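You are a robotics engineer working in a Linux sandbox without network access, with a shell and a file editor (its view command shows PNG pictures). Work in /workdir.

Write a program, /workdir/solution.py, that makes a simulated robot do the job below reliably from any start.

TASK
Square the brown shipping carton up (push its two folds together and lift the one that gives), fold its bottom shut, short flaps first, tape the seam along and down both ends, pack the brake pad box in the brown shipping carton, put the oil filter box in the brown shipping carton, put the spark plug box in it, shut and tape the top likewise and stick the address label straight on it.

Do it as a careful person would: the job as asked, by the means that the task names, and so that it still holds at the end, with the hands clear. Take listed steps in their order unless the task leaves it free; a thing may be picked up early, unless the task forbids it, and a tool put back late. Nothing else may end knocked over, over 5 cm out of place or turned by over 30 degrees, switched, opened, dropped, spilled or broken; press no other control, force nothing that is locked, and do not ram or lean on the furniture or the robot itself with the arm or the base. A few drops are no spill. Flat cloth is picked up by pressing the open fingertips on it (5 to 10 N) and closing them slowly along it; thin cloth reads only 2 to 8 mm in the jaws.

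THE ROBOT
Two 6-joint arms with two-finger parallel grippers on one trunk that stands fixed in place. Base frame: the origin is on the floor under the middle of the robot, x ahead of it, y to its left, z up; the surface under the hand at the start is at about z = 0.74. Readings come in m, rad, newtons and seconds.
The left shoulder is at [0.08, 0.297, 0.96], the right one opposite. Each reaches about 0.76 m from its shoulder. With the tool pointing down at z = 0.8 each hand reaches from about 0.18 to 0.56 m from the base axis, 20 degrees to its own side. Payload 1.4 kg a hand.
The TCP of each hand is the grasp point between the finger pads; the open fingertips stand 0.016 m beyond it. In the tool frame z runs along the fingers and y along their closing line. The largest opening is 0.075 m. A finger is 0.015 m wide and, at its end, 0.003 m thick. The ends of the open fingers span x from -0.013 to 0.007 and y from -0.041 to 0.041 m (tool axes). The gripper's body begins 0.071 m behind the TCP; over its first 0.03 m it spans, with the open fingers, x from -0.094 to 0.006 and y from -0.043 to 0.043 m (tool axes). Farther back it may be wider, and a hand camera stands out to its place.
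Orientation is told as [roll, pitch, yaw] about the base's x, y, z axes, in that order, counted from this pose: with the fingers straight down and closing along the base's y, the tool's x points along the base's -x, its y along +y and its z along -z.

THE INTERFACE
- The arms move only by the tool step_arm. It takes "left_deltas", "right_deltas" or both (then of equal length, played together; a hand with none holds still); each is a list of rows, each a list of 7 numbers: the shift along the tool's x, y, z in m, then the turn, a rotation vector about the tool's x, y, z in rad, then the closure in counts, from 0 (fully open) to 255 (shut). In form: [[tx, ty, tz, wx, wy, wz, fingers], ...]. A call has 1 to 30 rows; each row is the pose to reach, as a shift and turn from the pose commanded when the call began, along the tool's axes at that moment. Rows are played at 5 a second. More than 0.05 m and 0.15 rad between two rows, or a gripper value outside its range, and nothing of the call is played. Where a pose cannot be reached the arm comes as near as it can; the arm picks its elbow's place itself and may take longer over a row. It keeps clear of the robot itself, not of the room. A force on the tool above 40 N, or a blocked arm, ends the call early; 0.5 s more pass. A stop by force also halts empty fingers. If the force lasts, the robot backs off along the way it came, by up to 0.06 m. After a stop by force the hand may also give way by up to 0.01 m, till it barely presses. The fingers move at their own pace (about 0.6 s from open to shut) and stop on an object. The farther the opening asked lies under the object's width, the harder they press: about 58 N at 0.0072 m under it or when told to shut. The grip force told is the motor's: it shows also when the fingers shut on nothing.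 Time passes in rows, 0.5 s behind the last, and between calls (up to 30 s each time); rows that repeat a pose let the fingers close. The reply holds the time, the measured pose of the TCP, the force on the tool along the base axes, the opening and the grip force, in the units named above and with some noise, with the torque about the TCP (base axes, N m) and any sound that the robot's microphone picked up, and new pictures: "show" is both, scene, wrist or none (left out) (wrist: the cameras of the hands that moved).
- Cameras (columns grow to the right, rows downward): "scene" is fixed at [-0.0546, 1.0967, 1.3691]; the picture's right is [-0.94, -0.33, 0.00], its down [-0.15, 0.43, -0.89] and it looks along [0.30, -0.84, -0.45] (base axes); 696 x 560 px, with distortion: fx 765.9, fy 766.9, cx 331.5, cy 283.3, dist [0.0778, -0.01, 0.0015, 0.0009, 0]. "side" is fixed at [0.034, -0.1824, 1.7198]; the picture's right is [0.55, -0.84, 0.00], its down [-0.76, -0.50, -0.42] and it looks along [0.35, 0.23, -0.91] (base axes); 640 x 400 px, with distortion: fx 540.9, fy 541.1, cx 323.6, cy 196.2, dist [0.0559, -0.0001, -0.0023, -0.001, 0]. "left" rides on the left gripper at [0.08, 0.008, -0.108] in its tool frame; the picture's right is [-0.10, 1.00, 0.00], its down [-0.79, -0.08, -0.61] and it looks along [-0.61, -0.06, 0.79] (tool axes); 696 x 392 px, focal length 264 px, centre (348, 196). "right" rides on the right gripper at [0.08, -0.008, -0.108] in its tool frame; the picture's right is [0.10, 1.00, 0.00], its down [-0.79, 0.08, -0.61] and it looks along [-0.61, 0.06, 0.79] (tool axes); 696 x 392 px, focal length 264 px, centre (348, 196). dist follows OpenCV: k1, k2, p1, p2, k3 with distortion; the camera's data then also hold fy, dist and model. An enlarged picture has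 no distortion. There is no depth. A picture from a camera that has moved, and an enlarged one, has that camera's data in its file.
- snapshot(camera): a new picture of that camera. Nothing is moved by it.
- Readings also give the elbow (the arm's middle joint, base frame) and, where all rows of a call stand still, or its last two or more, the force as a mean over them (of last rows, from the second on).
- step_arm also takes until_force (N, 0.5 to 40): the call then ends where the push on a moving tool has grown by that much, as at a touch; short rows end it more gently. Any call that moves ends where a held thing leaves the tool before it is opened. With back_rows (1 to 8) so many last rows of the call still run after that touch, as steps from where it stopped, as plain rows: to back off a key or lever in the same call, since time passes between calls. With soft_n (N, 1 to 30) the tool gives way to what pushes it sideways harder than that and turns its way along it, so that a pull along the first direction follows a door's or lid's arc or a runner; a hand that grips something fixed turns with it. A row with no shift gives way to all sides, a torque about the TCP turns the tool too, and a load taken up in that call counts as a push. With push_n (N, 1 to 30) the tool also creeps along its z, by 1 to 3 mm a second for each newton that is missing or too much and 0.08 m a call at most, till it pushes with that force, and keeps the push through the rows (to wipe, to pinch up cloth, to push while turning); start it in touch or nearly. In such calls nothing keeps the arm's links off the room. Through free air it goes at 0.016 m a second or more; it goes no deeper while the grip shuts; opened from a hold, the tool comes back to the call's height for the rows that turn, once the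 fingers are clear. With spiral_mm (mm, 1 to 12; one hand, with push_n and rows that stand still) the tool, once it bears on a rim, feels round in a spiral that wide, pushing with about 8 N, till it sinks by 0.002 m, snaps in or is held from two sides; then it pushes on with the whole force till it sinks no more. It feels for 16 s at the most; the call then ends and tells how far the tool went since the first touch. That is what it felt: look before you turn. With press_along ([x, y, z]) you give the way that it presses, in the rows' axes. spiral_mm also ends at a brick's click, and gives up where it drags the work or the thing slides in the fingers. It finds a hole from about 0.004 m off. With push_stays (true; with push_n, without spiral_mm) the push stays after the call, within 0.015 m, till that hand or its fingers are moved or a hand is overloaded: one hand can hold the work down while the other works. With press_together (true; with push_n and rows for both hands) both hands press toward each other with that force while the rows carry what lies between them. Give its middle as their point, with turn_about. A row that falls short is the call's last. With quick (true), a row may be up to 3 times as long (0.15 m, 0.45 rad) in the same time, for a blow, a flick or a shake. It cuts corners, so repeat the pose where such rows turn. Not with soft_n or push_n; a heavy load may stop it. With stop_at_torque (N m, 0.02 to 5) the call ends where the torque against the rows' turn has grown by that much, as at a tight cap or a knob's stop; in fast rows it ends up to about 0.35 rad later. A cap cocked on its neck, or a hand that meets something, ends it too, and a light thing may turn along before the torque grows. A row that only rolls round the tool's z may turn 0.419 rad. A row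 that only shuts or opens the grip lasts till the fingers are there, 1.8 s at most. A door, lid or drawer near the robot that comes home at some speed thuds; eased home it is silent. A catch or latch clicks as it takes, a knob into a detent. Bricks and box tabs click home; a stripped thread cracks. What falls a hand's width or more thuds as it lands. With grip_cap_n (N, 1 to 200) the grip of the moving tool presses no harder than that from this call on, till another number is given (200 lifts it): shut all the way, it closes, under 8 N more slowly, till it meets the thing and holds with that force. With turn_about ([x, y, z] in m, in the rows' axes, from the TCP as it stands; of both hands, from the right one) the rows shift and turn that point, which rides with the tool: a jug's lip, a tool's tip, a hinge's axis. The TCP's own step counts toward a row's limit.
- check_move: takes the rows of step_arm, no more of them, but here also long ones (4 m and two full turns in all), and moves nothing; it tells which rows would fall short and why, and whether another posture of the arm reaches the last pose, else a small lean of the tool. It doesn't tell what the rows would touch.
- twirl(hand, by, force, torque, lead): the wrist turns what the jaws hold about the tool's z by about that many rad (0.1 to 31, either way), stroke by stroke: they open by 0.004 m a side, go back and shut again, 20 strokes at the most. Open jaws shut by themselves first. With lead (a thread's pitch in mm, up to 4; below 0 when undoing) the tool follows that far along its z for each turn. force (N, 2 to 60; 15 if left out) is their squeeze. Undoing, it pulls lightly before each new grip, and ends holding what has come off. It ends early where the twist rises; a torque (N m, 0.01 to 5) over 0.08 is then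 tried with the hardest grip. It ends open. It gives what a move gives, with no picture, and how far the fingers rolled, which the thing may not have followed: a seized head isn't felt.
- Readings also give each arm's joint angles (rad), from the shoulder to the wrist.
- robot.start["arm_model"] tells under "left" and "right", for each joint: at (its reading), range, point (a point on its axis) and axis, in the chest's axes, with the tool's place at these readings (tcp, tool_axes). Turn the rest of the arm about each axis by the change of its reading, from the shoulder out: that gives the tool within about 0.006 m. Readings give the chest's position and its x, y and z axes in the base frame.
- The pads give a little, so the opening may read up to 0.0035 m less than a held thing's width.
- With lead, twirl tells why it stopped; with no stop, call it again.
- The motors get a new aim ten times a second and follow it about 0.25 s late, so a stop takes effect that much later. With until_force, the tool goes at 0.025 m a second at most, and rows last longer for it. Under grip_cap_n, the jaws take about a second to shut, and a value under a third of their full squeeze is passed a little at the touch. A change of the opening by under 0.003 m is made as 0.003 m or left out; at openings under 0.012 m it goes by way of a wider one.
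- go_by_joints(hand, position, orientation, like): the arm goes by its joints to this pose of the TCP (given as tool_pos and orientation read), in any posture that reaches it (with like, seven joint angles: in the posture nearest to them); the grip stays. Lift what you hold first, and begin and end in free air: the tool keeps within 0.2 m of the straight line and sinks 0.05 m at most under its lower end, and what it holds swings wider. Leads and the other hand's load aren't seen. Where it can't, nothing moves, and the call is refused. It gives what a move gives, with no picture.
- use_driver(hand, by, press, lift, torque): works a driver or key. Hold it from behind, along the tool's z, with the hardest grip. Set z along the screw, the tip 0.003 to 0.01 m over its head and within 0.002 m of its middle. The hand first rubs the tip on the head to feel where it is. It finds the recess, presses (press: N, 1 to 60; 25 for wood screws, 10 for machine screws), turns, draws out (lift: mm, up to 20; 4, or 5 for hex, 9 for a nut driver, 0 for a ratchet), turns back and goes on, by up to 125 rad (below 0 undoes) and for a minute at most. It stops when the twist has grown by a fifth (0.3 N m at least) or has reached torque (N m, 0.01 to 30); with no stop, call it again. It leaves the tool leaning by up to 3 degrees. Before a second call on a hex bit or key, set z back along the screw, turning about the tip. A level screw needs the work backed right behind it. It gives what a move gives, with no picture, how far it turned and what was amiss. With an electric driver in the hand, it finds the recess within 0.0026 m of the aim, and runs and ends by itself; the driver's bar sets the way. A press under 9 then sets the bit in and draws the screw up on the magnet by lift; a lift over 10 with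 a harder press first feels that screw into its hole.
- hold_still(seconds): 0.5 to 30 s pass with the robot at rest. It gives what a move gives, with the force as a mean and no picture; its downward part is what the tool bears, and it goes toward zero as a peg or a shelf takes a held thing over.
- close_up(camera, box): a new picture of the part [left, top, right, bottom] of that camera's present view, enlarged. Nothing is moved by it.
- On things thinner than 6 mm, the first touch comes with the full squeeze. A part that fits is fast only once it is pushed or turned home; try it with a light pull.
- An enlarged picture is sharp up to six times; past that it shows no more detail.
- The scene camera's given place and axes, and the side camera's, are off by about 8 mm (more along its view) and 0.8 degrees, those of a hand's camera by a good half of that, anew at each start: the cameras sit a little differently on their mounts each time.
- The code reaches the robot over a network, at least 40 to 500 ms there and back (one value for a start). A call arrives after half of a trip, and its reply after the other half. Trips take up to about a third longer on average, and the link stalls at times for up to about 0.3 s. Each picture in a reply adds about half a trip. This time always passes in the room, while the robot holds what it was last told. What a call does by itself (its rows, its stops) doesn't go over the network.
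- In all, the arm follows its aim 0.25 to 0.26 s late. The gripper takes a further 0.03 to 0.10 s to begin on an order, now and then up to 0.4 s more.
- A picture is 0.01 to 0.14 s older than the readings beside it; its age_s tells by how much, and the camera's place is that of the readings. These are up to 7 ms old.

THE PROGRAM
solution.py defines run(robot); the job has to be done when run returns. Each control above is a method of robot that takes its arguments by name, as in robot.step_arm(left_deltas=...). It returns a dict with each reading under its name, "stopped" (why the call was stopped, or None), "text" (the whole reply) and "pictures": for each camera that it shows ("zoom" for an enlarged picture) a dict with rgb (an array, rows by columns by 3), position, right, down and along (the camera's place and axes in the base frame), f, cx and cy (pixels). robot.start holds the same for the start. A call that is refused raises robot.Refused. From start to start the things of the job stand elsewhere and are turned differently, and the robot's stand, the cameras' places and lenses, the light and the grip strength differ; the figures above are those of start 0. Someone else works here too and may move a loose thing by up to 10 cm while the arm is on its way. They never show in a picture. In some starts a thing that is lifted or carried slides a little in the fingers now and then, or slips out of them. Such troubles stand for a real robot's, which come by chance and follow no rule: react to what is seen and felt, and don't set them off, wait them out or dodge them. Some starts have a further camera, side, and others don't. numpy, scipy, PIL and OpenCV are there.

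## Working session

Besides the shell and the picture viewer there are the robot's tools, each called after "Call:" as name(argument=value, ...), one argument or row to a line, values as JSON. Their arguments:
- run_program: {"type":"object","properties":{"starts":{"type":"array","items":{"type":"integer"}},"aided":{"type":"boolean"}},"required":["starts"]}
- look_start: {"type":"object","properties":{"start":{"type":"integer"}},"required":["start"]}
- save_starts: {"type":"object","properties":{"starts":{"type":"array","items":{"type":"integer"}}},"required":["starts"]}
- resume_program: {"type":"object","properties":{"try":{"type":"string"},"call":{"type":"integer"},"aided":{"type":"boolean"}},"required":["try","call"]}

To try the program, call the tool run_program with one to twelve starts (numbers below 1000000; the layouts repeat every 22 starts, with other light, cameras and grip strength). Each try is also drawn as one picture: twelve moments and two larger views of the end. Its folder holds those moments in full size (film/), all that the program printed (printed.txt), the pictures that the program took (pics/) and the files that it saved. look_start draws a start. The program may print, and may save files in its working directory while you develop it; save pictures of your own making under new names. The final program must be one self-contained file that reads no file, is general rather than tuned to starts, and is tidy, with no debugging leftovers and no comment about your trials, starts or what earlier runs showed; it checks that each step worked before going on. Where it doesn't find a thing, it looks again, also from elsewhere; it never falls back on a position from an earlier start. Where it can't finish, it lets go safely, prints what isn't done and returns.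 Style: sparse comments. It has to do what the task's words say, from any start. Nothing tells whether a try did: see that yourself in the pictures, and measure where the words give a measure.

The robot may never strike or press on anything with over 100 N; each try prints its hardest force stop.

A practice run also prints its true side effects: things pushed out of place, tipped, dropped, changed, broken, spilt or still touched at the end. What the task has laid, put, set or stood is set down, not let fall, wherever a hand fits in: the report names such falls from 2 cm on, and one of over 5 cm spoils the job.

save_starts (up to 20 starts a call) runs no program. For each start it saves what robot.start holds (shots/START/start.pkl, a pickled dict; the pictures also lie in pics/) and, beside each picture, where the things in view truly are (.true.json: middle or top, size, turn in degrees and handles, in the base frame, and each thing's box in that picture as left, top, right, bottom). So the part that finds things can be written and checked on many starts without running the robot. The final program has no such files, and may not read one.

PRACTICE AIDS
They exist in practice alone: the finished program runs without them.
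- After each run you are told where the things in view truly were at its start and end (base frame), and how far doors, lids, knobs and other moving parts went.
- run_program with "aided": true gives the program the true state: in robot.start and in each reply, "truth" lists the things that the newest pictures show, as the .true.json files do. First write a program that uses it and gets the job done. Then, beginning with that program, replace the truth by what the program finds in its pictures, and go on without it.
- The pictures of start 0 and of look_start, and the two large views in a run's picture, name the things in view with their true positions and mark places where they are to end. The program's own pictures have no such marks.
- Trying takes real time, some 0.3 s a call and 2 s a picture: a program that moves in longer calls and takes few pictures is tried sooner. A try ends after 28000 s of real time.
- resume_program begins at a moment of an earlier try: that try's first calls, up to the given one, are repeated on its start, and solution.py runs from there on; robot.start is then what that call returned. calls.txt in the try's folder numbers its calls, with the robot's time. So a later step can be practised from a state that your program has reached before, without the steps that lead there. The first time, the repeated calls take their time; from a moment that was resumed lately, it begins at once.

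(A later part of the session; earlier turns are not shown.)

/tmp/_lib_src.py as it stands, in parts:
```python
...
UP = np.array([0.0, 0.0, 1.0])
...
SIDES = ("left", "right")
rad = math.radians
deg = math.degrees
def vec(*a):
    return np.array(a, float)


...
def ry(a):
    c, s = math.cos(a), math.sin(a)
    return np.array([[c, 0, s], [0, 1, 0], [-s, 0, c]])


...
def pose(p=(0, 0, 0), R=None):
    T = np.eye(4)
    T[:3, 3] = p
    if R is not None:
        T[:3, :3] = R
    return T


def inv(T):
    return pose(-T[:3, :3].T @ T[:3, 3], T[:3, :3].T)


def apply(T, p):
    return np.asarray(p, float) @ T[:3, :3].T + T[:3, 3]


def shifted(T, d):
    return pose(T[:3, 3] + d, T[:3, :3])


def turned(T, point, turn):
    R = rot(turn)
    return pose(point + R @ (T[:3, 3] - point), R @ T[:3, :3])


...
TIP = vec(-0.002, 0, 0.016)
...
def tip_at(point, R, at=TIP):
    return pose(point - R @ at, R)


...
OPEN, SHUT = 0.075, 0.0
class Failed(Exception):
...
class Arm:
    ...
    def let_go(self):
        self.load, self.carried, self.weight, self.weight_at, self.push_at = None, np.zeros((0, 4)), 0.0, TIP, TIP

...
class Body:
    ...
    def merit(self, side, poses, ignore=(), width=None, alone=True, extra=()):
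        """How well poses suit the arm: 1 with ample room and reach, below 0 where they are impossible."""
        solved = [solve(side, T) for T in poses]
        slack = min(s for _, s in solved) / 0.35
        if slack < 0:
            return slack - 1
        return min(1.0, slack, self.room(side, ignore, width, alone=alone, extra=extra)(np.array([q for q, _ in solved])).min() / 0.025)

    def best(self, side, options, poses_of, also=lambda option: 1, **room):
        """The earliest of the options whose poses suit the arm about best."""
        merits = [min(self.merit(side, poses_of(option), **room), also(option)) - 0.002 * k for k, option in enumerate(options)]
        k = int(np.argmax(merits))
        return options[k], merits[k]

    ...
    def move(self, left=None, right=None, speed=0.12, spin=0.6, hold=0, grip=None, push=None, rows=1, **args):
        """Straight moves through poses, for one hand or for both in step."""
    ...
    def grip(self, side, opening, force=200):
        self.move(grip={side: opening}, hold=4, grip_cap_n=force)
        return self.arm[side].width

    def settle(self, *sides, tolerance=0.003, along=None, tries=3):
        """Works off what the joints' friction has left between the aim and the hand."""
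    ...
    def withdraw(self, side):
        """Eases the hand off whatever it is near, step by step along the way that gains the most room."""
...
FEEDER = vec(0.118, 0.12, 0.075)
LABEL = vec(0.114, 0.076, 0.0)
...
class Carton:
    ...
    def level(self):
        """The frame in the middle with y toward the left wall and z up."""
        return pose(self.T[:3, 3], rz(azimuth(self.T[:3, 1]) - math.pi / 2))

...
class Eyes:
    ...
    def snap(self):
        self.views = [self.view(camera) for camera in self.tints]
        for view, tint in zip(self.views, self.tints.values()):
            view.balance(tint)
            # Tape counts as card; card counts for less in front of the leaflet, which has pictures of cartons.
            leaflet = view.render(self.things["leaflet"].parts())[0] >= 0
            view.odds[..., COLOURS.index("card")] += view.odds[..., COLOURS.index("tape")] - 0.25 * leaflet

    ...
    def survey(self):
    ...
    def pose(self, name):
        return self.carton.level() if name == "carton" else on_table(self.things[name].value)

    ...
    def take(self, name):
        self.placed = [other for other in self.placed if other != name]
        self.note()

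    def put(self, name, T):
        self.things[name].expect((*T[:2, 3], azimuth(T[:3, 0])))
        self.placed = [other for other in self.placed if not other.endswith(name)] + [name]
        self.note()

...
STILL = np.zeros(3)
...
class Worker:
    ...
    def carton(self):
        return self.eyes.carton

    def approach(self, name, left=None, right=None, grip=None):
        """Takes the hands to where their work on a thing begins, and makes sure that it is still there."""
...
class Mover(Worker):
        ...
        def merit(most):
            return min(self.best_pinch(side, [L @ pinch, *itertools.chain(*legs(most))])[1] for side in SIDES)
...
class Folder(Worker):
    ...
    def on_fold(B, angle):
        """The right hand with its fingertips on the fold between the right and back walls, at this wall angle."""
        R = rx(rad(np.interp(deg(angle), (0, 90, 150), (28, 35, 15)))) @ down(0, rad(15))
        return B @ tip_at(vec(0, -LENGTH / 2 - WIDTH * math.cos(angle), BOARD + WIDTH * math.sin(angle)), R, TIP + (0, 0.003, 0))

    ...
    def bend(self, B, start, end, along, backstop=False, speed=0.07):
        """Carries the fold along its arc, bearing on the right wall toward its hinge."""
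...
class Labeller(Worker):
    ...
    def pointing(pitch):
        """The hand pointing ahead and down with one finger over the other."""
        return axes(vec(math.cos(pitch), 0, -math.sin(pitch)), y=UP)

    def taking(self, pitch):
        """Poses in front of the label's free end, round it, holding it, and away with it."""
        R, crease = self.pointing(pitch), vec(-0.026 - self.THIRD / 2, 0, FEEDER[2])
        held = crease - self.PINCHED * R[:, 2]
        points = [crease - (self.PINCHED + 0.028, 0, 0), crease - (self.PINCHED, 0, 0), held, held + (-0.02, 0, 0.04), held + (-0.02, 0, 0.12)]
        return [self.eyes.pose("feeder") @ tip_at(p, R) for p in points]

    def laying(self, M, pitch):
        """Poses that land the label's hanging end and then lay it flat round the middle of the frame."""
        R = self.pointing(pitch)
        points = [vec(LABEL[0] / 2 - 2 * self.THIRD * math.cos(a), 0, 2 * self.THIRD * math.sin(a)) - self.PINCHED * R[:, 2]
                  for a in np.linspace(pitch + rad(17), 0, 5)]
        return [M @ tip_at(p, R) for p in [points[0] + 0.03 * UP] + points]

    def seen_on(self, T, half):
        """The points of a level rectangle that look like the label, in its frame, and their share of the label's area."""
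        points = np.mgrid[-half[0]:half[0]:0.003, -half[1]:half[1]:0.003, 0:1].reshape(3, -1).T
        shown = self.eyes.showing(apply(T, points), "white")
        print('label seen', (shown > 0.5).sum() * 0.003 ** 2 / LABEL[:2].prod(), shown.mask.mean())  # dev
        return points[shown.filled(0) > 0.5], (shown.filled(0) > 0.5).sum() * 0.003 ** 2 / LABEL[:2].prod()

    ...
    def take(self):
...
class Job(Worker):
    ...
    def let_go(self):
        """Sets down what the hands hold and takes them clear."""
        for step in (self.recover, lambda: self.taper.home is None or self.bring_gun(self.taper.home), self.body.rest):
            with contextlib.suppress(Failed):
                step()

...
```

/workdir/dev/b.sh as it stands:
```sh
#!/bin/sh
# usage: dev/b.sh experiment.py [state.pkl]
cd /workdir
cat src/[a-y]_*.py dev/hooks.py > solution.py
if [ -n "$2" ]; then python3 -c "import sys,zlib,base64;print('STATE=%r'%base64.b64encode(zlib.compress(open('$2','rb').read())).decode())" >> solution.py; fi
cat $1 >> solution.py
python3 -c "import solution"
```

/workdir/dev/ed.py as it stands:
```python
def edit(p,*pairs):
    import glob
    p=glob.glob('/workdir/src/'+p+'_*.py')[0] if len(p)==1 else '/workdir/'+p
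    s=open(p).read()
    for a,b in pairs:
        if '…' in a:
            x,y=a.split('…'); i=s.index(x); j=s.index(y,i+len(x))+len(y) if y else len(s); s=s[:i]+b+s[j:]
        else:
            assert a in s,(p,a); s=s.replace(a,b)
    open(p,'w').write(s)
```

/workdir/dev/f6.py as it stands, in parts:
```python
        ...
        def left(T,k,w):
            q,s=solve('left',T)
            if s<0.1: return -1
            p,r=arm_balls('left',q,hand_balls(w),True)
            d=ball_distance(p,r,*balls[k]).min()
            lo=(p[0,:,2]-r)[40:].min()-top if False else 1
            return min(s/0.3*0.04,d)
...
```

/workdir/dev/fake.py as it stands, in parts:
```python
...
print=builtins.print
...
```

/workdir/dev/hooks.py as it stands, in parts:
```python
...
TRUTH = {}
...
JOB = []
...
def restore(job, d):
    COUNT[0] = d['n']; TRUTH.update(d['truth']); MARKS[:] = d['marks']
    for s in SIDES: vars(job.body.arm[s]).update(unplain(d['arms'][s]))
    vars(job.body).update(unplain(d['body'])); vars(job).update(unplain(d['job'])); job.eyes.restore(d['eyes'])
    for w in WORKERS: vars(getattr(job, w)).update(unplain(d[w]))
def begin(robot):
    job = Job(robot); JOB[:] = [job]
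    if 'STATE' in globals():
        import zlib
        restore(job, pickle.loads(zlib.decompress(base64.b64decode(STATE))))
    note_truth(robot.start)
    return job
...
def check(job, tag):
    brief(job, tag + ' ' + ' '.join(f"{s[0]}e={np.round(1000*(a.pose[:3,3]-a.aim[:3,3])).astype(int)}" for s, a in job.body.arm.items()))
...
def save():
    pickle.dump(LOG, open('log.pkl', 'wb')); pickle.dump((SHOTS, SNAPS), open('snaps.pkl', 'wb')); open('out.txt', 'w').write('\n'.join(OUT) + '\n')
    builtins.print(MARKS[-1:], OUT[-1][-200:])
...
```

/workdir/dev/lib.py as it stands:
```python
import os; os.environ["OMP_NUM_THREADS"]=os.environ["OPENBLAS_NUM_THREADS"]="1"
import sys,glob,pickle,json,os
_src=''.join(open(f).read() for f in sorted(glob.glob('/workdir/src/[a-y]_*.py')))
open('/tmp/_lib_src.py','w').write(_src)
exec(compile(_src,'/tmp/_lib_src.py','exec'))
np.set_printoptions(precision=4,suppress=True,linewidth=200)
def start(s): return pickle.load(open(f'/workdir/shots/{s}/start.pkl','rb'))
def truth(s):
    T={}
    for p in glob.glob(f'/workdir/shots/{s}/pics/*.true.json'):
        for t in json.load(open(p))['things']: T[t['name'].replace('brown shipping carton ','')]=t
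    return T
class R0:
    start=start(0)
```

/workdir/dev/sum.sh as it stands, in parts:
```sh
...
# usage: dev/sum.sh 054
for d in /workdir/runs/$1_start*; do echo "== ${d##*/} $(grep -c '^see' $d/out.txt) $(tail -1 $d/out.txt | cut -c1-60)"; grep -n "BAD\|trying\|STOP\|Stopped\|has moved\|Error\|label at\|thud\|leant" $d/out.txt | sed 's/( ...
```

```bash
cd /workdir/dev; cat > q7.py <<'E'
from fake import *
import glob
def load(d,tag):
    f=sorted(glob.glob(d+f'/state_*_{tag}.pkl'))[-1]
    class R: start=lib.start(0)
    job=Job(R); JOB[:]=[job]; restore(job,pickle.load(open(f,'rb'))); return job
if __name__=='__main__':
  P0=Labeller.pointing
  for d in ['056_start0','056_start4','056_start14','056_start10','055_start16','056_start3']:
    job=load('../runs/'+d,'place'); l=job.labeller; b=job.body
    print(d,job.eyes.things['feeder'].value)
    for skew in (-60,-45,-30,0,30,45,60):
        Labeller.pointing=staticmethod(lambda p:P0(p)@ry(rad(skew)))
        M=l.carton.level()@l.SPOT
        print('  ',skew,l.pointing(0.5)[:,2].round(1),np.round([b.merit('right',l.taking(rad(p)),('feeder',),0.035) for p in (30,38,46,54,62)],1),'lay',np.round([b.merit('right',l.laying(M,rad(p)),('carton',),0.012) for p in (30,38,46)],1))
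E
python3 q7.py
```

```text
056_start0 [ 0.3949 -0.2888 -0.207 ]
   -60 [ 0.4 -0.9 -0.2] [-2.1 -2.7 -3.3 -3.8 -4.1] lay [-0.2 -0.2 -0.2]
   -45 [ 0.6 -0.7 -0.3] [-3.3 -3.9 -4.1 -3.7 -3.2] lay [-0. -0. -0.]
   -30 [ 0.8 -0.5 -0.4] [-3.9 -3.3 -2.9 -2.5 -2.2] lay [0.7 0.9 1. ]
   0 [ 0.9  0.  -0.5] [-6.6 -1.7 -1.3 -0.   0.4] lay [1. 1. 1.]
   30 [ 0.8  0.5 -0.4] [-1.7 -1.3 -1.   0.3  0.6] lay [-1.1 -1.4 -2. ]
   45 [ 0.6  0.7 -0.3] [-0.8 -0.5 -0.   0.5  1. ] lay [-3.1 -2.9 -3.2]
   60 [ 0.4  0.9 -0.2] [-0.7  0.   0.5  0.6  0.6] lay [-4.4 -4.6 -4.9]
056_start4 [ 0.4468 -0.2479  0.1303]
   -60 [ 0.4 -0.9 -0.2] [-4.  -4.1 -3.6 -3.2 -2.9] lay [-0.2 -0.2 -0.2]
   -45 [ 0.6 -0.7 -0.3] [-2.1 -2.  -1.8 -1.7 -1.5] lay [-0. -0.  0.]
   -30 [ 0.8 -0.5 -0.4] [-1.1  0.1  0.4  0.4  0.5] lay [0.7 0.9 1. ]
   0 [ 0.9  0.  -0.5] [-1.3 -1.1  0.3  0.7  1. ] lay [1. 1. 1.]
   30 [ 0.8  0.5 -0.4] [0.8 1.  1.  1.  1. ] lay [-1.1 -1.4 -2. ]
   45 [ 0.6  0.7 -0.3] [0.9 1.  1.  1.  1. ] lay [-3.1 -2.9 -3.2]
   60 [ 0.4  0.9 -0.2] [0.4 0.4 0.5 0.5 0.3] lay [-4.4 -4.6 -4.9]
056_start14 [ 0.4121 -0.3682 -0.2945]
   -60 [ 0.4 -0.9 -0.2] [-2.8 -3.4 -4.  -4.  -3.6] lay [-0.3 -0.3 -0.3]
   -45 [ 0.6 -0.7 -0.3] [-4.  -3.4 -3.  -2.6 -2.3] lay [-0.1 -0.1 -0.1]
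   -30 [ 0.8 -0.5 -0.4] [-1.7 -1.6 -1.5 -1.3 -1.2] lay [0.7 0.9 1. ]
   0 [ 0.9  0.  -0.5] [-3.7 -1.5 -1.1  0.3  0.7] lay [1. 1. 1.]
   30 [ 0.8  0.5 -0.4] [-1.  -0.3  0.5  0.9  1. ] lay [-1.2 -1.5 -2. ]
   45 [ 0.6  0.7 -0.3] [-0.2  0.4  0.8  1.   1. ] lay [-3.1 -2.9 -3.3]
   60 [ 0.4  0.9 -0.2] [-0.4 -0.1  0.1  0.2  0.3] lay [-4.4 -4.6 -4.9]
056_start10 [ 0.4956 -0.4281 -0.3211]
   -60 [ 0.4 -0.9 -0.2] [-4.  -3.5 -3.2 -2.9 -2.6] lay [-0.1 -0.1 -0.1]
   -45 [ 0.6 -0.7 -0.3] [-1.5 -1.5 -1.5 -1.4 -1.3] lay [0.1 0.1 0.1]
   -30 [ 0.8 -0.5 -0.4] [0.6 0.6 0.5 0.5 0.5] lay [0.8 1.  1. ]
   0 [ 0.9  0.  -0.5] [0.4 0.6 0.9 1.  1. ] lay [1. 1. 1.]
   30 [ 0.8  0.5 -0.4] [1. 1. 1. 1. 1.] lay [-1.2 -1.5 -2. ]
   45 [ 0.6  0.7 -0.3] [1. 1. 1. 1. 1.] lay [-3.1 -3.  -3.4]
   60 [ 0.4  0.9 -0.2] [0.4 0.4 0.5 0.6 0.5] lay [-4.5 -4.7 -5. ]
055_start16 [ 0.5313 -0.2833 -0.0158]
   -60 [ 0.4 -0.9 -0.2] [-3.9 -3.5 -3.1 -2.8 -2.5] lay [0.1 0.1 0.1]
   -45 [ 0.6 -0.7 -0.3] [-1.4 -1.5 -1.5 -1.4 -1.3] lay [0.3 0.3 0.3]
   -30 [ 0.8 -0.5 -0.4] [0.6 0.5 0.5 0.5 0.5] lay [1. 1. 1.]
   0 [ 0.9  0.  -0.5] [0.6 0.8 1.  1.  1. ] lay [1. 1. 1.]
   30 [ 0.8  0.5 -0.4] [0.8 1.  1.  1.  1. ] lay [-1.3 -1.7 -2. ]
   45 [ 0.6  0.7 -0.3] [0.3 0.5 0.5 0.6 0.8] lay [-3.1 -3.1 -3.5]
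   60 [ 0.4  0.9 -0.2] [0.2 0.1 0.1 0.1 0.1] lay [-4.7 -4.9 -5.1]
056_start3 [ 0.5023 -0.4289 -0.1231]
   -60 [ 0.4 -0.9 -0.2] [-1.1 -1.2 -1.2 -1.2 -1.1] lay [-0. -0. -0.]
   -45 [ 0.6 -0.7 -0.3] [0.7 0.9 0.9 0.9 0.9] lay [0.2 0.2 0.2]
   -30 [ 0.8 -0.5 -0.4] [0.4 0.6 0.9 1.  1. ] lay [0.9 1.  1. ]
   0 [ 0.9  0.  -0.5] [0.7 1.  1.  1.  1. ] lay [1. 1. 1.]
   30 [ 0.8  0.5 -0.4] [-0.1  0.2  0.4  0.6  0.8] lay [-1.2 -1.5 -2. ]
   45 [ 0.6  0.7 -0.3] [-1.  -0.8 -0.5 -0.4 -0.3] lay [-3.1 -3.  -3.4]
   60 [ 0.4  0.9 -0.2] [-1.5 -1.4 -1.5 -1.6 -1.8] lay [-4.6 -4.8 -5. ]
```

```bash
cd /workdir/dev; python3 - <<'E'
from ed import edit
edit('l',('    def taking(self, pitch):…for p in points]\n','''    @staticmethod
    def openings(pitch):
        return max(0.035, 0.027 / math.cos(pitch)) * vec(1, 1, 1, 0.5, 0, 0, 0)

    def taking(self, pitch):
        """Poses in front of the label's free end, round it, bending it up with the lower finger as the jaws shut, and away with it."""
        R, crease = self.pointing(pitch), vec(-0.026 - self.THIRD / 2, 0, FEEDER[2])
        ends = [crease + self.THIRD * vec(-math.cos(a), 0, math.sin(a)) for a in np.linspace(0, pitch, 4)]
        ends = [ends[0] - (0.03, 0, 0.005), ends[0] - (0.001, 0, 0.005), *ends[1:], ends[-1] + (-0.02, 0, 0.04), ends[-1] + (-0.02, 0, 0.12)]
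        return [self.eyes.pose("feeder") @ tip_at(end + R @ vec(0, opening / 2, self.THIRD - self.PINCHED), R)
                for end, opening in zip(ends, self.openings(pitch))]
'''),
('    def take(self):…self.take()\n','''    def take(self):
        body = self.body
        pitch, merit = body.best("right", np.radians([30, 38, 46, 54, 62, 68]), self.taking, lambda _: 0.5, ignore=("feeder",), width=0.045)
        print('label', deg(pitch), merit)  # dev
        openings = self.openings(pitch)
        self.approach("feeder", right=self.taking(pitch)[0], grip={"right": openings[0]})
        poses = self.taking(pitch)
        body.move(right=poses[1], speed=0.03, hold=1)
        body.settle("right", tolerance=0.002)
        for T, opening in zip(poses[2:5], openings[2:]):
            body.move(right=T, grip={"right": opening}, speed=0.04, hold=1 if opening else 4)
            self.check('scoop')
        body.right.load, body.right.carried = "label", np.array([(0, -0.015, 0.07, 0.045)])
        body.move(right=poses[5:], speed=0.05)
        self.eyes.snap()

    def stick(self):
        body = self.body
        if not body.right.load:
            self.take()
        if self.seen_on(self.eyes.pose("feeder") @ pose((-0.0265, 0, FEEDER[2])), LABEL / 2)[1] > 0.75:
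            body.right.let_go()
            raise Failed("the label is still on the feeder")
'''))
edit('h',('''        body.move(**{side: [shifted(T, 0.04 * UP), T]}, speed=0.07, hold=1)
''','''        body.move(**{side: shifted(T, 0.03 * UP)}, speed=0.07, hold=1)
        body.settle(side, tolerance=0.002, along=T[:3, 1])
        body.move(**{side: T}, speed=0.04, hold=1)
'''))
edit('k',('if abs(body.grip(side, SHUT, 12) - size[1]) > 0.008:','if np.abs(body.grip(side, SHUT, 12) - size[1:]).min() > 0.008:'))
edit('y',('''        lost = {arm.load: arm for arm in body.arm.values() if arm.load in eyes.things and arm.width < 0.008}
        for name, arm in lost.items():
            eyes.put(name, eyes.pose(name))
            arm.let_go()
        for side in SIDES[::-1]:
            with contextlib.suppress(Failed):
                body.withdraw(side)
''','''        for side in SIDES[::-1]:
            with contextlib.suppress(Failed):
                body.withdraw(side)
        lost = {arm.load: arm for arm in body.arm.values() if arm.load in eyes.things and arm.width < 0.008}
        for name, arm in lost.items():
            eyes.put(name, eyes.pose(name))
            arm.let_go()
'''))
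edit('i',('''            self.bend(B, angle, rad(90), 9, True)
            body.move(left=[shifted(stop, 0.02 * y + 0.02 * UP), shifted(stop, 0.17 * y + 0.16 * UP)], push={"left": STILL}, speed=0.2)
''','''            aslant = turned(body.left.aim, body.left.tip, -rad(9) * B[:3, 0])
            body.move(left=aslant)
            self.bend(B, angle, rad(97), 11, True)
            body.move(left=[shifted(aslant, 0.02 * y + 0.02 * UP), shifted(stop, 0.17 * y + 0.16 * UP)], push={"left": STILL}, speed=0.2)
'''),
('''        self.bend(B, rad(90), rad(115), 8)
        self.bend(B, rad(115), rad(146), 4)
        body.move(right=body.right.aim, hold=2)
        self.check('bent')
        self.bend(B, rad(146), rad(90), 2, speed=0.1)''','''        self.check('upright')
        self.bend(B, rad(97), rad(115), 9)
        self.check('half')
        self.bend(B, rad(115), rad(140), 5, speed=0.05)
        body.move(right=body.right.aim, hold=2)
        self.check('bent')
        self.bend(B, rad(140), rad(90), 2, speed=0.1)'''),
('point = vec(-0.026, s *','point = vec(np.interp(degrees, (80, 115), (-0.026, -0.034)), s *'))
edit('y',('folder.on_fold(B, rad(146))','folder.on_fold(B, rad(140))'))
E
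grep -h "label seen" ../runs/056_start*/out.txt | awk '{printf "%.2f/%.2f ", $3,$4}'; echo
cat > x20.py <<'E'
def run(robot):
    job = begin(robot)
    def rep(_, tag):
        t = TRUTH['address label']; F = job.eyes.pose('feeder'); r = job.body.right
        print(tag, 'label', (1000 * apply(inv(F), t['centre'])).round(1), t['yaw'], t.get('tilt'), 'in hand', (1000 * apply(inv(r.pose), t['centre'])).round(1), 'e', (1000 * (r.tip - apply(r.aim, TIP)) @ F[:3, :3]).round(1), r.width)
    Labeller.check = rep
    try:
        job.eyes.survey(); rep(0, 'before')
        job.labeller.take(); rep(0, 'after')
        job.labeller.seen_on(job.eyes.pose("feeder") @ pose((-0.0265, 0, FEEDER[2])), LABEL / 2)
    except Exception: print(traceback.format_exc())
    finally: save()
E
sh b.sh dev/x20.py
```

```text
0.00/0.00 0.92/0.00 0.00/0.00 0.00/0.00 0.48/0.00 0.97/0.00 0.97/0.00 0.97/0.00 0.00/0.00 0.33/0.00 0.97/0.00 0.97/0.00 0.97/0.00 0.00/0.00 0.10/0.00 0.97/0.00 0.97/0.00 0.97/0.00 0.01/0.00 0.33/0.00 0.97/0.00 0.97/0.00 0.97/0.00 0.00/0.00 0.11/0.00 0.97/0.00 0.97/0.00 0.97/0.00 0.00/0.00 0.03/0.00 0.98/0.00 0.98/0.00 0.98/0.00 0.00/0.00 0.00/0.00 0.00/0.00 0.00/0.00 0.00/0.00 0.22/0.00 0.99/0.00 0.99/0.00 0.99/0.00 0.00/0.00 0.39/0.00 0.98/0.00 0.98/0.00 0.98/0.00 0.00/0.00 0.32/0.00 0.99/0.00 0.99/0.00 0.99/0.00 
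```

Call:
run_program(
  starts=[0,22,14,4,2],
  aided=true,
)

```text
start 0: the program ran to its end; ended at 57 s after 43 calls; force stops 0; side effects: order label is still touched; picture: runs/057_start0/film.png
truly, at the start (base frame, m): brown shipping carton middle [0.347, 0.117, 0.742], turned -102.0 degrees; brake pad box middle [0.38, 0.292, 0.754], turned 161.0 degrees; brown shipping carton inside top [0.303, 0.127, 0.818], turned -102.0 degrees; oil filter box middle [0.512, 0.064, 0.761], turned 162.0 degrees; spark plug box middle [0.313, 0.41, 0.752], turned -6.0 degrees; address label middle [0.369, -0.284, 0.815], turned -101.0 degrees; label feeder middle [0.395, -0.289, 0.777], turned -101.0 degrees; brown shipping carton left bottom flap middle [0.27, 0.165, 0.748], turned to 0.0 degrees (shut 90.0, open 0.0); red tape gun middle [0.435, -0.469, 0.769], turned 1.0 degrees; brown shipping carton left wall middle [0.353, 0.147, 0.748], turned to 2.0 degrees (shut 90.0, open 0.0); brown shipping carton front bottom flap middle [0.26, 0.136, 0.742], turned to 0.0 degrees (shut 90.0, open 0.0); brown shipping carton left top flap middle [0.436, 0.129, 0.748], turned to 0.0 degrees (shut 90.0, open 0.0); brown shipping carton front top flap middle [0.434, 0.099, 0.742], turned to 0.0 degrees (shut 90.0, open 0.0); brown shipping carton back bottom flap middle [0.228, -0.01, 0.751], turned to 0.0 degrees (shut 90.0, open 0.0); brown shipping carton back wall middle [0.315, -0.029, 0.751], turned to 178.0 degrees (shut 90.0, open 0.0); brown shipping carton right top flap middle [0.392, -0.077, 0.744], turned to -0.0 degrees (shut 90.0, open 0.0)
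truly, at the end (base frame, m): brown shipping carton middle [0.347, 0.117, 0.742], turned -102.0 degrees; brake pad box middle [0.38, 0.292, 0.754], turned 161.0 degrees; brown shipping carton inside top [0.303, 0.127, 0.818], turned -102.0 degrees; oil filter box middle [0.512, 0.064, 0.761], turned 162.0 degrees; spark plug box middle [0.313, 0.41, 0.752], turned -6.0 degrees; address label middle [0.336, -0.276, 0.921], turned -101.0 degrees; brown shipping carton left wall middle [0.353, 0.147, 0.748], turned to 2.0 degrees (shut 90.0, open 0.0); brown shipping carton left bottom flap middle [0.27, 0.165, 0.748], turned to 0.0 degrees (shut 90.0, open 0.0); brown shipping carton left top flap middle [0.436, 0.129, 0.748], turned to 0.0 degrees (shut 90.0, open 0.0); brown shipping carton front bottom flap middle [0.26, 0.136, 0.742], turned to 0.0 degrees (shut 90.0, open 0.0); label feeder middle [0.395, -0.289, 0.777], turned -101.0 degrees; brown shipping carton front top flap middle [0.434, 0.099, 0.742], turned to 0.0 degrees (shut 90.0, open 0.0); brown shipping carton back wall middle [0.315, -0.029, 0.751], turned to 178.0 degrees (shut 90.0, open 0.0); brown shipping carton back bottom flap middle [0.228, -0.01, 0.751], turned to 0.0 degrees (shut 90.0, open 0.0); brown shipping carton back top flap middle [0.402, -0.048, 0.751], turned to 0.0 degrees (shut 90.0, open 0.0); red tape gun middle [0.435, -0.469, 0.769], turned 1.0 degrees
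truly, parts that move: brown shipping carton left bottom flap turns from 90 (shut) to 0 (open) degrees: 0 at the start, 0 to 0 on the way, 0 at the end; brown shipping carton left wall turns from 90 (shut) to 0 (open) degrees: 2 at the start, 2 to 2 on the way, 2 at the end; brown shipping carton front bottom flap turns from 90 (shut) to 0 (open) degrees: 0 at the start, 0 to 0 on the way, 0 at the end; brown shipping carton left top flap turns from 90 (shut) to 0 (open) degrees: 0 at the start, 0 to 0 on the way, 0 at the end; brown shipping carton front top flap turns from 90 (shut) to 0 (open) degrees: 0 at the start, 0 to 0 on the way, 0 at the end; brown shipping carton back bottom flap turns from 90 (shut) to 0 (open) degrees: 0 at the start, 0 to 0 on the way, 0 at the end; brown shipping carton back wall turns from 90 (shut) to 0 (open) degrees: 178 at the start, 178 to 178 on the way, 178 at the end; brown shipping carton right top flap turns from 90 (shut) to 0 (open) degrees: -0 at the start, -0 to -0 on the way, -0 at the end
[] label seen 0.5131578947368421 0.0

start 22: the program ran to its end; ended at 51 s after 41 calls; force stops 0; side effects: order label is still touched; picture: runs/057_start22/film.png
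truly, at the start (base frame, m): brown shipping carton middle [0.347, 0.117, 0.742], turned -102.0 degrees; brake pad box middle [0.38, 0.291, 0.754], turned 161.0 degrees; brown shipping carton inside top [0.303, 0.127, 0.818], turned -102.0 degrees; oil filter box middle [0.512, 0.064, 0.761], turned 162.0 degrees; spark plug box middle [0.313, 0.41, 0.752], turned -6.0 degrees; address label middle [0.369, -0.284, 0.815], turned -101.0 degrees; brown shipping carton back wall middle [0.315, -0.029, 0.751], turned to 178.0 degrees (shut 90.0, open 0.0); brown shipping carton back bottom flap middle [0.228, -0.01, 0.751], turned to 0.0 degrees (shut 90.0, open 0.0); brown shipping carton back top flap middle [0.402, -0.048, 0.751], turned to 0.0 degrees (shut 90.0, open 0.0); brown shipping carton front bottom flap middle [0.26, 0.136, 0.742], turned to 0.0 degrees (shut 90.0, open 0.0); brown shipping carton left bottom flap middle [0.27, 0.165, 0.748], turned to 0.0 degrees (shut 90.0, open 0.0); brown shipping carton left wall middle [0.353, 0.147, 0.748], turned to 2.0 degrees (shut 90.0, open 0.0); brown shipping carton front top flap middle [0.434, 0.098, 0.742], turned to 0.0 degrees (shut 90.0, open 0.0); brown shipping carton left top flap middle [0.436, 0.129, 0.748], turned to 0.0 degrees (shut 90.0, open 0.0); label feeder middle [0.395, -0.289, 0.777], turned -101.0 degrees; leaflet middle [0.686, -0.041, 0.873], turned -89.0 degrees
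truly, at the end (base frame, m): brown shipping carton middle [0.347, 0.117, 0.742], turned -102.0 degrees; brake pad box middle [0.38, 0.291, 0.754], turned 161.0 degrees; brown shipping carton inside top [0.303, 0.127, 0.818], turned -102.0 degrees; oil filter box middle [0.512, 0.064, 0.761], turned 162.0 degrees; spark plug box middle [0.313, 0.41, 0.752], turned -6.0 degrees; address label middle [0.336, -0.277, 0.921], turned -102.0 degrees; brown shipping carton left wall middle [0.353, 0.147, 0.748], turned to 2.0 degrees (shut 90.0, open 0.0); brown shipping carton left bottom flap middle [0.27, 0.165, 0.748], turned to 0.0 degrees (shut 90.0, open 0.0); brown shipping carton left top flap middle [0.436, 0.129, 0.748], turned to 0.0 degrees (shut 90.0, open 0.0); brown shipping carton front bottom flap middle [0.26, 0.136, 0.742], turned to 0.0 degrees (shut 90.0, open 0.0); brown shipping carton front top flap middle [0.434, 0.098, 0.742], turned to 0.0 degrees (shut 90.0, open 0.0); label feeder middle [0.395, -0.289, 0.777], turned -101.0 degrees; brown shipping carton back wall middle [0.315, -0.029, 0.751], turned to 178.0 degrees (shut 90.0, open 0.0); brown shipping carton back bottom flap middle [0.228, -0.01, 0.751], turned to 0.0 degrees (shut 90.0, open 0.0); brown shipping carton back top flap middle [0.402, -0.048, 0.751], turned to 0.0 degrees (shut 90.0, open 0.0); red tape gun middle [0.434, -0.469, 0.769], turned 1.0 degrees
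truly, parts that move: brown shipping carton back wall turns from 90 (shut) to 0 (open) degrees: 178 at the start, 178 to 178 on the way, 178 at the end; brown shipping carton back bottom flap turns from 90 (shut) to 0 (open) degrees: 0 at the start, 0 to 0 on the way, 0 at the end; brown shipping carton back top flap turns from 90 (shut) to 0 (open) degrees: 0 at the start, 0 to 0 on the way, 0 at the end; brown shipping carton front bottom flap turns from 90 (shut) to 0 (open) degrees: 0 at the start, 0 to 0 on the way, 0 at the end; brown shipping carton left bottom flap turns from 90 (shut) to 0 (open) degrees: 0 at the start, 0 to 0 on the way, 0 at the end; brown shipping carton left wall turns from 90 (shut) to 0 (open) degrees: 2 at the start, 2 to 2 on the way, 2 at the end; brown shipping carton front top flap turns from 90 (shut) to 0 (open) degrees: 0 at the start, 0 to 0 on the way, 0 at the end; brown shipping carton left top flap turns from 90 (shut) to 0 (open) degrees: 0 at the start, 0 to 0 on the way, 0 at the end
[] label seen 0.5526315789473684 0.0

start 14: the program ran to its end; ended at 58 s after 42 calls; force stops 0; side effects: order label is still touched; picture: runs/057_start14/film.png
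truly, at the start (base frame, m): brown shipping carton middle [0.303, -0.039, 0.742], turned -87.0 degrees; brake pad box middle [0.304, 0.163, 0.754], turned 123.0 degrees; brown shipping carton inside top [0.259, -0.041, 0.818], turned -87.0 degrees; oil filter box middle [0.45, 0.183, 0.761], turned -128.0 degrees; spark plug box middle [0.322, 0.319, 0.752], turned -81.0 degrees; address label middle [0.386, -0.36, 0.815], turned -107.0 degrees; brown shipping carton back wall middle [0.311, -0.188, 0.751], turned to 178.0 degrees (shut 90.0, open 0.0); brown shipping carton back bottom flap middle [0.222, -0.193, 0.751], turned to 0.0 degrees (shut 90.0, open 0.0); brown shipping carton back top flap middle [0.4, -0.184, 0.751], turned to 0.0 degrees (shut 90.0, open 0.0); brown shipping carton left wall middle [0.302, -0.009, 0.748], turned to 2.0 degrees (shut 90.0, open 0.0); brown shipping carton front bottom flap middle [0.215, -0.043, 0.742], turned to 0.0 degrees (shut 90.0, open 0.0); brown shipping carton front top flap middle [0.392, -0.034, 0.742], turned to 0.0 degrees (shut 90.0, open 0.0); brown shipping carton left bottom flap middle [0.217, -0.013, 0.748], turned to 0.0 degrees (shut 90.0, open 0.0); brown shipping carton left top flap middle [0.387, -0.004, 0.748], turned to 0.0 degrees (shut 90.0, open 0.0); label feeder middle [0.411, -0.368, 0.777], turned -107.0 degrees; leaflet middle [0.656, -0.208, 0.873], turned -94.0 degrees
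truly, at the end (base frame, m): brown shipping carton middle [0.303, -0.039, 0.742], turned -87.0 degrees; brake pad box middle [0.304, 0.163, 0.754], turned 123.0 degrees; brown shipping carton inside top [0.259, -0.041, 0.818], turned -87.0 degrees; oil filter box middle [0.45, 0.183, 0.761], turned -128.0 degrees; spark plug box middle [0.322, 0.319, 0.752], turned -81.0 degrees; address label middle [0.352, -0.35, 0.925], turned -106.0 degrees; label feeder middle [0.411, -0.368, 0.777], turned -107.0 degrees; brown shipping carton back wall middle [0.311, -0.188, 0.751], turned to 178.0 degrees (shut 90.0, open 0.0); brown shipping carton left top flap middle [0.387, -0.004, 0.748], turned to 0.0 degrees (shut 90.0, open 0.0); brown shipping carton back top flap middle [0.4, -0.184, 0.751], turned to 0.0 degrees (shut 90.0, open 0.0); brown shipping carton left wall middle [0.302, -0.009, 0.748], turned to 2.0 degrees (shut 90.0, open 0.0); brown shipping carton back bottom flap middle [0.222, -0.193, 0.751], turned to 0.0 degrees (shut 90.0, open 0.0); red tape gun middle [0.406, -0.535, 0.769], turned -5.0 degrees; brown shipping carton front top flap middle [0.392, -0.034, 0.742], turned to 0.0 degrees (shut 90.0, open 0.0); brown shipping carton left bottom flap middle [0.217, -0.013, 0.748], turned to 0.0 degrees (shut 90.0, open 0.0); brown shipping carton front bottom flap middle [0.215, -0.043, 0.742], turned to 0.0 degrees (shut 90.0, open 0.0)
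truly, parts that move: brown shipping carton back wall turns from 90 (shut) to 0 (open) degrees: 178 at the start, 178 to 178 on the way, 178 at the end; brown shipping carton back bottom flap turns from 90 (shut) to 0 (open) degrees: 0 at the start, 0 to 0 on the way, 0 at the end; brown shipping carton back top flap turns from 90 (shut) to 0 (open) degrees: 0 at the start, 0 to 0 on the way, 0 at the end; brown shipping carton left wall turns from 90 (shut) to 0 (open) degrees: 2 at the start, 2 to 2 on the way, 2 at the end; brown shipping carton front bottom flap turns from 90 (shut) to 0 (open) degrees: 0 at the start, 0 to 0 on the way, 0 at the end; brown shipping carton front top flap turns from 90 (shut) to 0 (open) degrees: 0 at the start, 0 to 0 on the way, 0 at the end; brown shipping carton left bottom flap turns from 90 (shut) to 0 (open) degrees: 0 at the start, 0 to 0 on the way, 0 at the end; brown shipping carton left top flap turns from 90 (shut) to 0 (open) degrees: 0 at the start, 0 to 0 on the way, 0 at the end
[] label seen 0.16204986149584488 0.0

start 4: the program ran to its end; ended at 59 s after 43 calls; force stops 0; side effects: order label is still touched; picture: runs/057_start4/film.png
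truly, at the start (base frame, m): brown shipping carton middle [0.481, 0.116, 0.742], turned -101.0 degrees; brake pad box middle [0.375, 0.45, 0.754], turned 37.0 degrees; brown shipping carton inside top [0.437, 0.125, 0.818], turned -101.0 degrees; oil filter box middle [0.456, 0.333, 0.761], turned -177.0 degrees; spark plug box middle [0.308, 0.228, 0.752], turned -133.0 degrees; address label middle [0.419, -0.251, 0.815], turned -82.0 degrees; brown shipping carton back bottom flap middle [0.365, -0.014, 0.751], turned to 0.0 degrees (shut 90.0, open 0.0); brown shipping carton right bottom flap middle [0.363, -0.045, 0.744], turned to -0.0 degrees (shut 90.0, open 0.0); brown shipping carton back wall middle [0.453, -0.031, 0.751], turned to 178.0 degrees (shut 90.0, open 0.0); brown shipping carton front bottom flap middle [0.393, 0.133, 0.742], turned to 0.0 degrees (shut 90.0, open 0.0); brown shipping carton left bottom flap middle [0.403, 0.162, 0.748], turned to 0.0 degrees (shut 90.0, open 0.0); brown shipping carton left wall middle [0.486, 0.146, 0.748], turned to 2.0 degrees (shut 90.0, open 0.0); brown shipping carton back top flap middle [0.54, -0.048, 0.751], turned to 0.0 degrees (shut 90.0, open 0.0); label feeder middle [0.445, -0.248, 0.777], turned -82.0 degrees; brown shipping carton front top flap middle [0.568, 0.1, 0.742], turned to 0.0 degrees (shut 90.0, open 0.0); brown shipping carton left top flap middle [0.57, 0.13, 0.748], turned to 0.0 degrees (shut 90.0, open 0.0)
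truly, at the end (base frame, m): brown shipping carton middle [0.481, 0.116, 0.742], turned -101.0 degrees; brake pad box middle [0.375, 0.45, 0.754], turned 37.0 degrees; brown shipping carton inside top [0.437, 0.125, 0.818], turned -101.0 degrees; oil filter box middle [0.456, 0.333, 0.761], turned -177.0 degrees; spark plug box middle [0.308, 0.228, 0.752], turned -133.0 degrees; address label middle [0.386, -0.254, 0.919], turned -82.0 degrees; brown shipping carton left bottom flap middle [0.403, 0.162, 0.748], turned to 0.0 degrees (shut 90.0, open 0.0); brown shipping carton front bottom flap middle [0.393, 0.133, 0.742], turned to 0.0 degrees (shut 90.0, open 0.0); brown shipping carton left wall middle [0.486, 0.146, 0.748], turned to 2.0 degrees (shut 90.0, open 0.0); label feeder middle [0.445, -0.248, 0.777], turned -82.0 degrees; brown shipping carton left top flap middle [0.57, 0.13, 0.748], turned to 0.0 degrees (shut 90.0, open 0.0); brown shipping carton back bottom flap middle [0.365, -0.014, 0.751], turned to 0.0 degrees (shut 90.0, open 0.0); brown shipping carton front top flap middle [0.568, 0.1, 0.742], turned to 0.0 degrees (shut 90.0, open 0.0); brown shipping carton back wall middle [0.453, -0.031, 0.751], turned to 178.0 degrees (shut 90.0, open 0.0); brown shipping carton right bottom flap middle [0.363, -0.045, 0.744], turned to -0.0 degrees (shut 90.0, open 0.0); brown shipping carton back top flap middle [0.54, -0.048, 0.751], turned to 0.0 degrees (shut 90.0, open 0.0)
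truly, parts that move: brown shipping carton back bottom flap turns from 90 (shut) to 0 (open) degrees: 0 at the start, 0 to 0 on the way, 0 at the end; brown shipping carton right bottom flap turns from 90 (shut) to 0 (open) degrees: -0 at the start, -0 to -0 on the way, -0 at the end; brown shipping carton back wall turns from 90 (shut) to 0 (open) degrees: 178 at the start, 178 to 178 on the way, 178 at the end; brown shipping carton front bottom flap turns from 90 (shut) to 0 (open) degrees: 0 at the start, 0 to 0 on the way, 0 at the end; brown shipping carton left bottom flap turns from 90 (shut) to 0 (open) degrees: 0 at the start, 0 to 0 on the way, 0 at the end; brown shipping carton left wall turns from 90 (shut) to 0 (open) degrees: 2 at the start, 2 to 2 on the way, 2 at the end; brown shipping carton back top flap turns from 90 (shut) to 0 (open) degrees: 0 at the start, 0 to 0 on the way, 0 at the end; brown shipping carton front top flap turns from 90 (shut) to 0 (open) degrees: 0 at the start, 0 to 0 on the way, 0 at the end
[] label seen 0.5599030470914128 0.0

start 2: the program ran to its end; ended at 56 s after 43 calls; force stops 0; side effects: order label is still touched; picture: runs/057_start2/film.png
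truly, at the start (base frame, m): brown shipping carton middle [0.502, 0.044, 0.742], turned -92.0 degrees; brake pad box middle [0.478, 0.267, 0.754], turned 5.0 degrees; brown shipping carton inside top [0.457, 0.046, 0.818], turned -92.0 degrees; oil filter box middle [0.681, 0.178, 0.761], turned -159.0 degrees; spark plug box middle [0.401, 0.404, 0.752], turned -125.0 degrees; address label middle [0.585, -0.314, 0.815], turned -92.0 degrees; brown shipping carton left bottom flap middle [0.418, 0.077, 0.748], turned to 0.0 degrees (shut 90.0, open 0.0); brown shipping carton front bottom flap middle [0.413, 0.047, 0.742], turned to 0.0 degrees (shut 90.0, open 0.0); brown shipping carton back bottom flap middle [0.408, -0.103, 0.751], turned to 0.0 degrees (shut 90.0, open 0.0); brown shipping carton left wall middle [0.503, 0.074, 0.748], turned to 2.0 degrees (shut 90.0, open 0.0); brown shipping carton right bottom flap middle [0.411, -0.133, 0.744], turned to -0.0 degrees (shut 90.0, open 0.0); brown shipping carton back wall middle [0.497, -0.106, 0.751], turned to 178.0 degrees (shut 90.0, open 0.0); brown shipping carton left top flap middle [0.587, 0.071, 0.748], turned to 0.0 degrees (shut 90.0, open 0.0); brown shipping carton front top flap middle [0.59, 0.041, 0.742], turned to 0.0 degrees (shut 90.0, open 0.0); brown shipping carton back top flap middle [0.585, -0.109, 0.751], turned to 0.0 degrees (shut 90.0, open 0.0)
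truly, at the end (base frame, m): brown shipping carton middle [0.502, 0.044, 0.742], turned -92.0 degrees; brake pad box middle [0.478, 0.267, 0.754], turned 5.0 degrees; brown shipping carton inside top [0.457, 0.046, 0.818], turned -92.0 degrees; oil filter box middle [0.681, 0.178, 0.761], turned -159.0 degrees; spark plug box middle [0.401, 0.404, 0.752], turned -125.0 degrees; address label middle [0.556, -0.308, 0.92], turned -91.0 degrees; label feeder middle [0.611, -0.315, 0.777], turned -92.0 degrees; brown shipping carton left bottom flap middle [0.418, 0.077, 0.748], turned to 0.0 degrees (shut 90.0, open 0.0); red tape gun middle [0.519, -0.436, 0.769], turned -2.0 degrees; brown shipping carton front bottom flap middle [0.413, 0.047, 0.742], turned to 0.0 degrees (shut 90.0, open 0.0); brown shipping carton left wall middle [0.503, 0.074, 0.748], turned to 2.0 degrees (shut 90.0, open 0.0); brown shipping carton back wall middle [0.497, -0.106, 0.751], turned to 178.0 degrees (shut 90.0, open 0.0); brown shipping carton right bottom flap middle [0.411, -0.133, 0.744], turned to -0.0 degrees (shut 90.0, open 0.0); brown shipping carton back top flap middle [0.585, -0.109, 0.751], turned to 0.0 degrees (shut 90.0, open 0.0); brown shipping carton back bottom flap middle [0.408, -0.103, 0.751], turned to 0.0 degrees (shut 90.0, open 0.0); brown shipping carton left top flap middle [0.587, 0.071, 0.748], turned to 0.0 degrees (shut 90.0, open 0.0)
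truly, parts that move: brown shipping carton left bottom flap turns from 90 (shut) to 0 (open) degrees: 0 at the start, 0 to 0 on the way, 0 at the end; brown shipping carton front bottom flap turns from 90 (shut) to 0 (open) degrees: 0 at the start, 0 to 0 on the way, 0 at the end; brown shipping carton back bottom flap turns from 90 (shut) to 0 (open) degrees: 0 at the start, 0 to 0 on the way, 0 at the end; brown shipping carton left wall turns from 90 (shut) to 0 (open) degrees: 2 at the start, 2 to 2 on the way, 2 at the end; brown shipping carton right bottom flap turns from 90 (shut) to 0 (open) degrees: -0 at the start, -0 to -0 on the way, -0 at the end; brown shipping carton back wall turns from 90 (shut) to 0 (open) degrees: 178 at the start, 178 to 178 on the way, 178 at the end; brown shipping carton left top flap turns from 90 (shut) to 0 (open) degrees: 0 at the start, 0 to 0 on the way, 0 at the end; brown shipping carton front top flap turns from 90 (shut) to 0 (open) degrees: 0 at the start, 0 to 0 on the way, 0 at the end
[] label seen 0.2628116343490305 0.04554655870445344
```

```bash
cd /workdir; for s in 0 22 14 4 2; do echo == $s; grep "^label \|^scoop\|^after\|^before" runs/057_start$s/out.txt | sed 's/  */ /g'; done
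```

```text
== 0
before label [-25.8 -0.2 75. ] -101.0 0 in hand [41.6 12.1 73.9] e [0. 0. 0.] 0.075
label 62.0 0.492
scoop label [-23.5 -0.4 85. ] -101.0 0 in hand [-2.9 15. 34.5] e [3.1 0.4 4.5] 0.058
scoop label [-17.4 -0.2 91. ] -101.0 17 in hand [-3.7 27.2 39.4] e [1.7 1.1 3.9] 0.029
scoop label [-15. -1.8 94. ] -101.0 8 in hand [-4.5 33.9 38.7] e [0.6 0.3 1.6] 0.0002
after label [-60.3 0.2 181. ] -101.0 68 in hand [-2.8 -7.3 56.4] e [2.4 0.8 3.6] 0.0002
label seen 0.5131578947368421 0.0
== 22
before label [-25.9 0.1 75. ] -101.0 0 in hand [42.1 14.6 73. ] e [0. 0. 0.] 0.075
label 62.0 0.492
scoop label [-23.8 -0.8 85. ] -101.0 0 in hand [-2.8 14.9 34. ] e [ 3.1 -0.2 4.1] 0.058
scoop label [-22.8 -0.6 90. ] -101.0 9 in hand [-3.4 27.4 36.1] e [-2.1 0.4 0.6] 0.0291
scoop label [-16.7 -0.4 93. ] -101.0 4 in hand [-3.4 33.4 38.2] e [-0.3 0.7 0.7] 0.0002
after label [-60.6 -0.4 181. ] -102.0 68 in hand [-3.3 -7.1 57.1] e [1.7 0.7 4.1] 0.0002
label seen 0.5526315789473684 0.0
== 14
before label [-27.1 0.6 75. ] -107.0 0 in hand [ 54.7 -64.2 57. ] e [0. 0. 0.] 0.075
label 62.0 0.492
scoop label [-25.8 -1.2 84. ] -107.0 0 in hand [-2.9 16.3 31.5] e [ 1.2 -0.3 0.5] 0.0579
scoop label [-24.8 -0.9 88. ] -106.0 13 in hand [-3. 30.5 34.4] e [-6.1 -0.1 -3.9] 0.0291
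scoop label [-19.7 -0.4 95. ] -106.0 8 in hand [-2.2 33.2 34.2] e [-1.4 -0.3 -0.7] 0.0003
after label [-63.4 -0.9 185. ] -106.0 68 in hand [-2.8 -6.9 51.6] e [1.5 0. 3.2] 0.0003
label seen 0.16204986149584488 0.0
== 4
before label [-27.8 0.7 75. ] -82.0 0 in hand [ -6. 9.1 110.7] e [0. 0. 0.] 0.075
label 54.0 0.494
scoop label [-26.1 -2.1 83. ] -82.0 0 in hand [-3.1 16.8 38.9] e [ 1.2 -0.8 2.5] 0.046
scoop label [-23.1 -2.5 87. ] -82.0 0 in hand [-2.9 25.4 43.1] e [-1.4 -1.2 1.2] 0.023
scoop label [-20. -1.9 91. ] -83.0 2 in hand [-1.9 29.9 42.5] e [-0.7 -1.6 0.3] 0.0002
after label [-60.2 -0.5 179. ] -82.0 62 in hand [-1.6 -9.8 56.9] e [ 2.1 -0.6 3.2] 0.0
label seen 0.5599030470914128 0.0
== 2
before label [-28. -0.3 75. ] -92.0 0 in hand [-108.8 -119.6 174.7] e [0. 0. 0.] 0.075
label 29.999999999999996 0.5
scoop label [-29.3 -2.9 79. ] -92.0 0 in hand [-5.8 7.9 50.3] e [-1.3 1. -0.3] 0.035
scoop label [-28.3 -2.8 81. ] -92.0 0 in hand [-5.3 16.1 52. ] e [-3.2 0.6 -3. ] 0.018
scoop label [-27.3 -2.8 86. ] -92.0 3 in hand [-5.2 19.3 51.1] e [-1.5 0.6 -0. ] 0.0002
after label [-58.5 2.2 180. ] -91.0 43 in hand [ -2.6 -14.6 55.5] e [-0.2 2.7 4.9] 0.0002
label seen 0.2628116343490305 0.04554655870445344
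```

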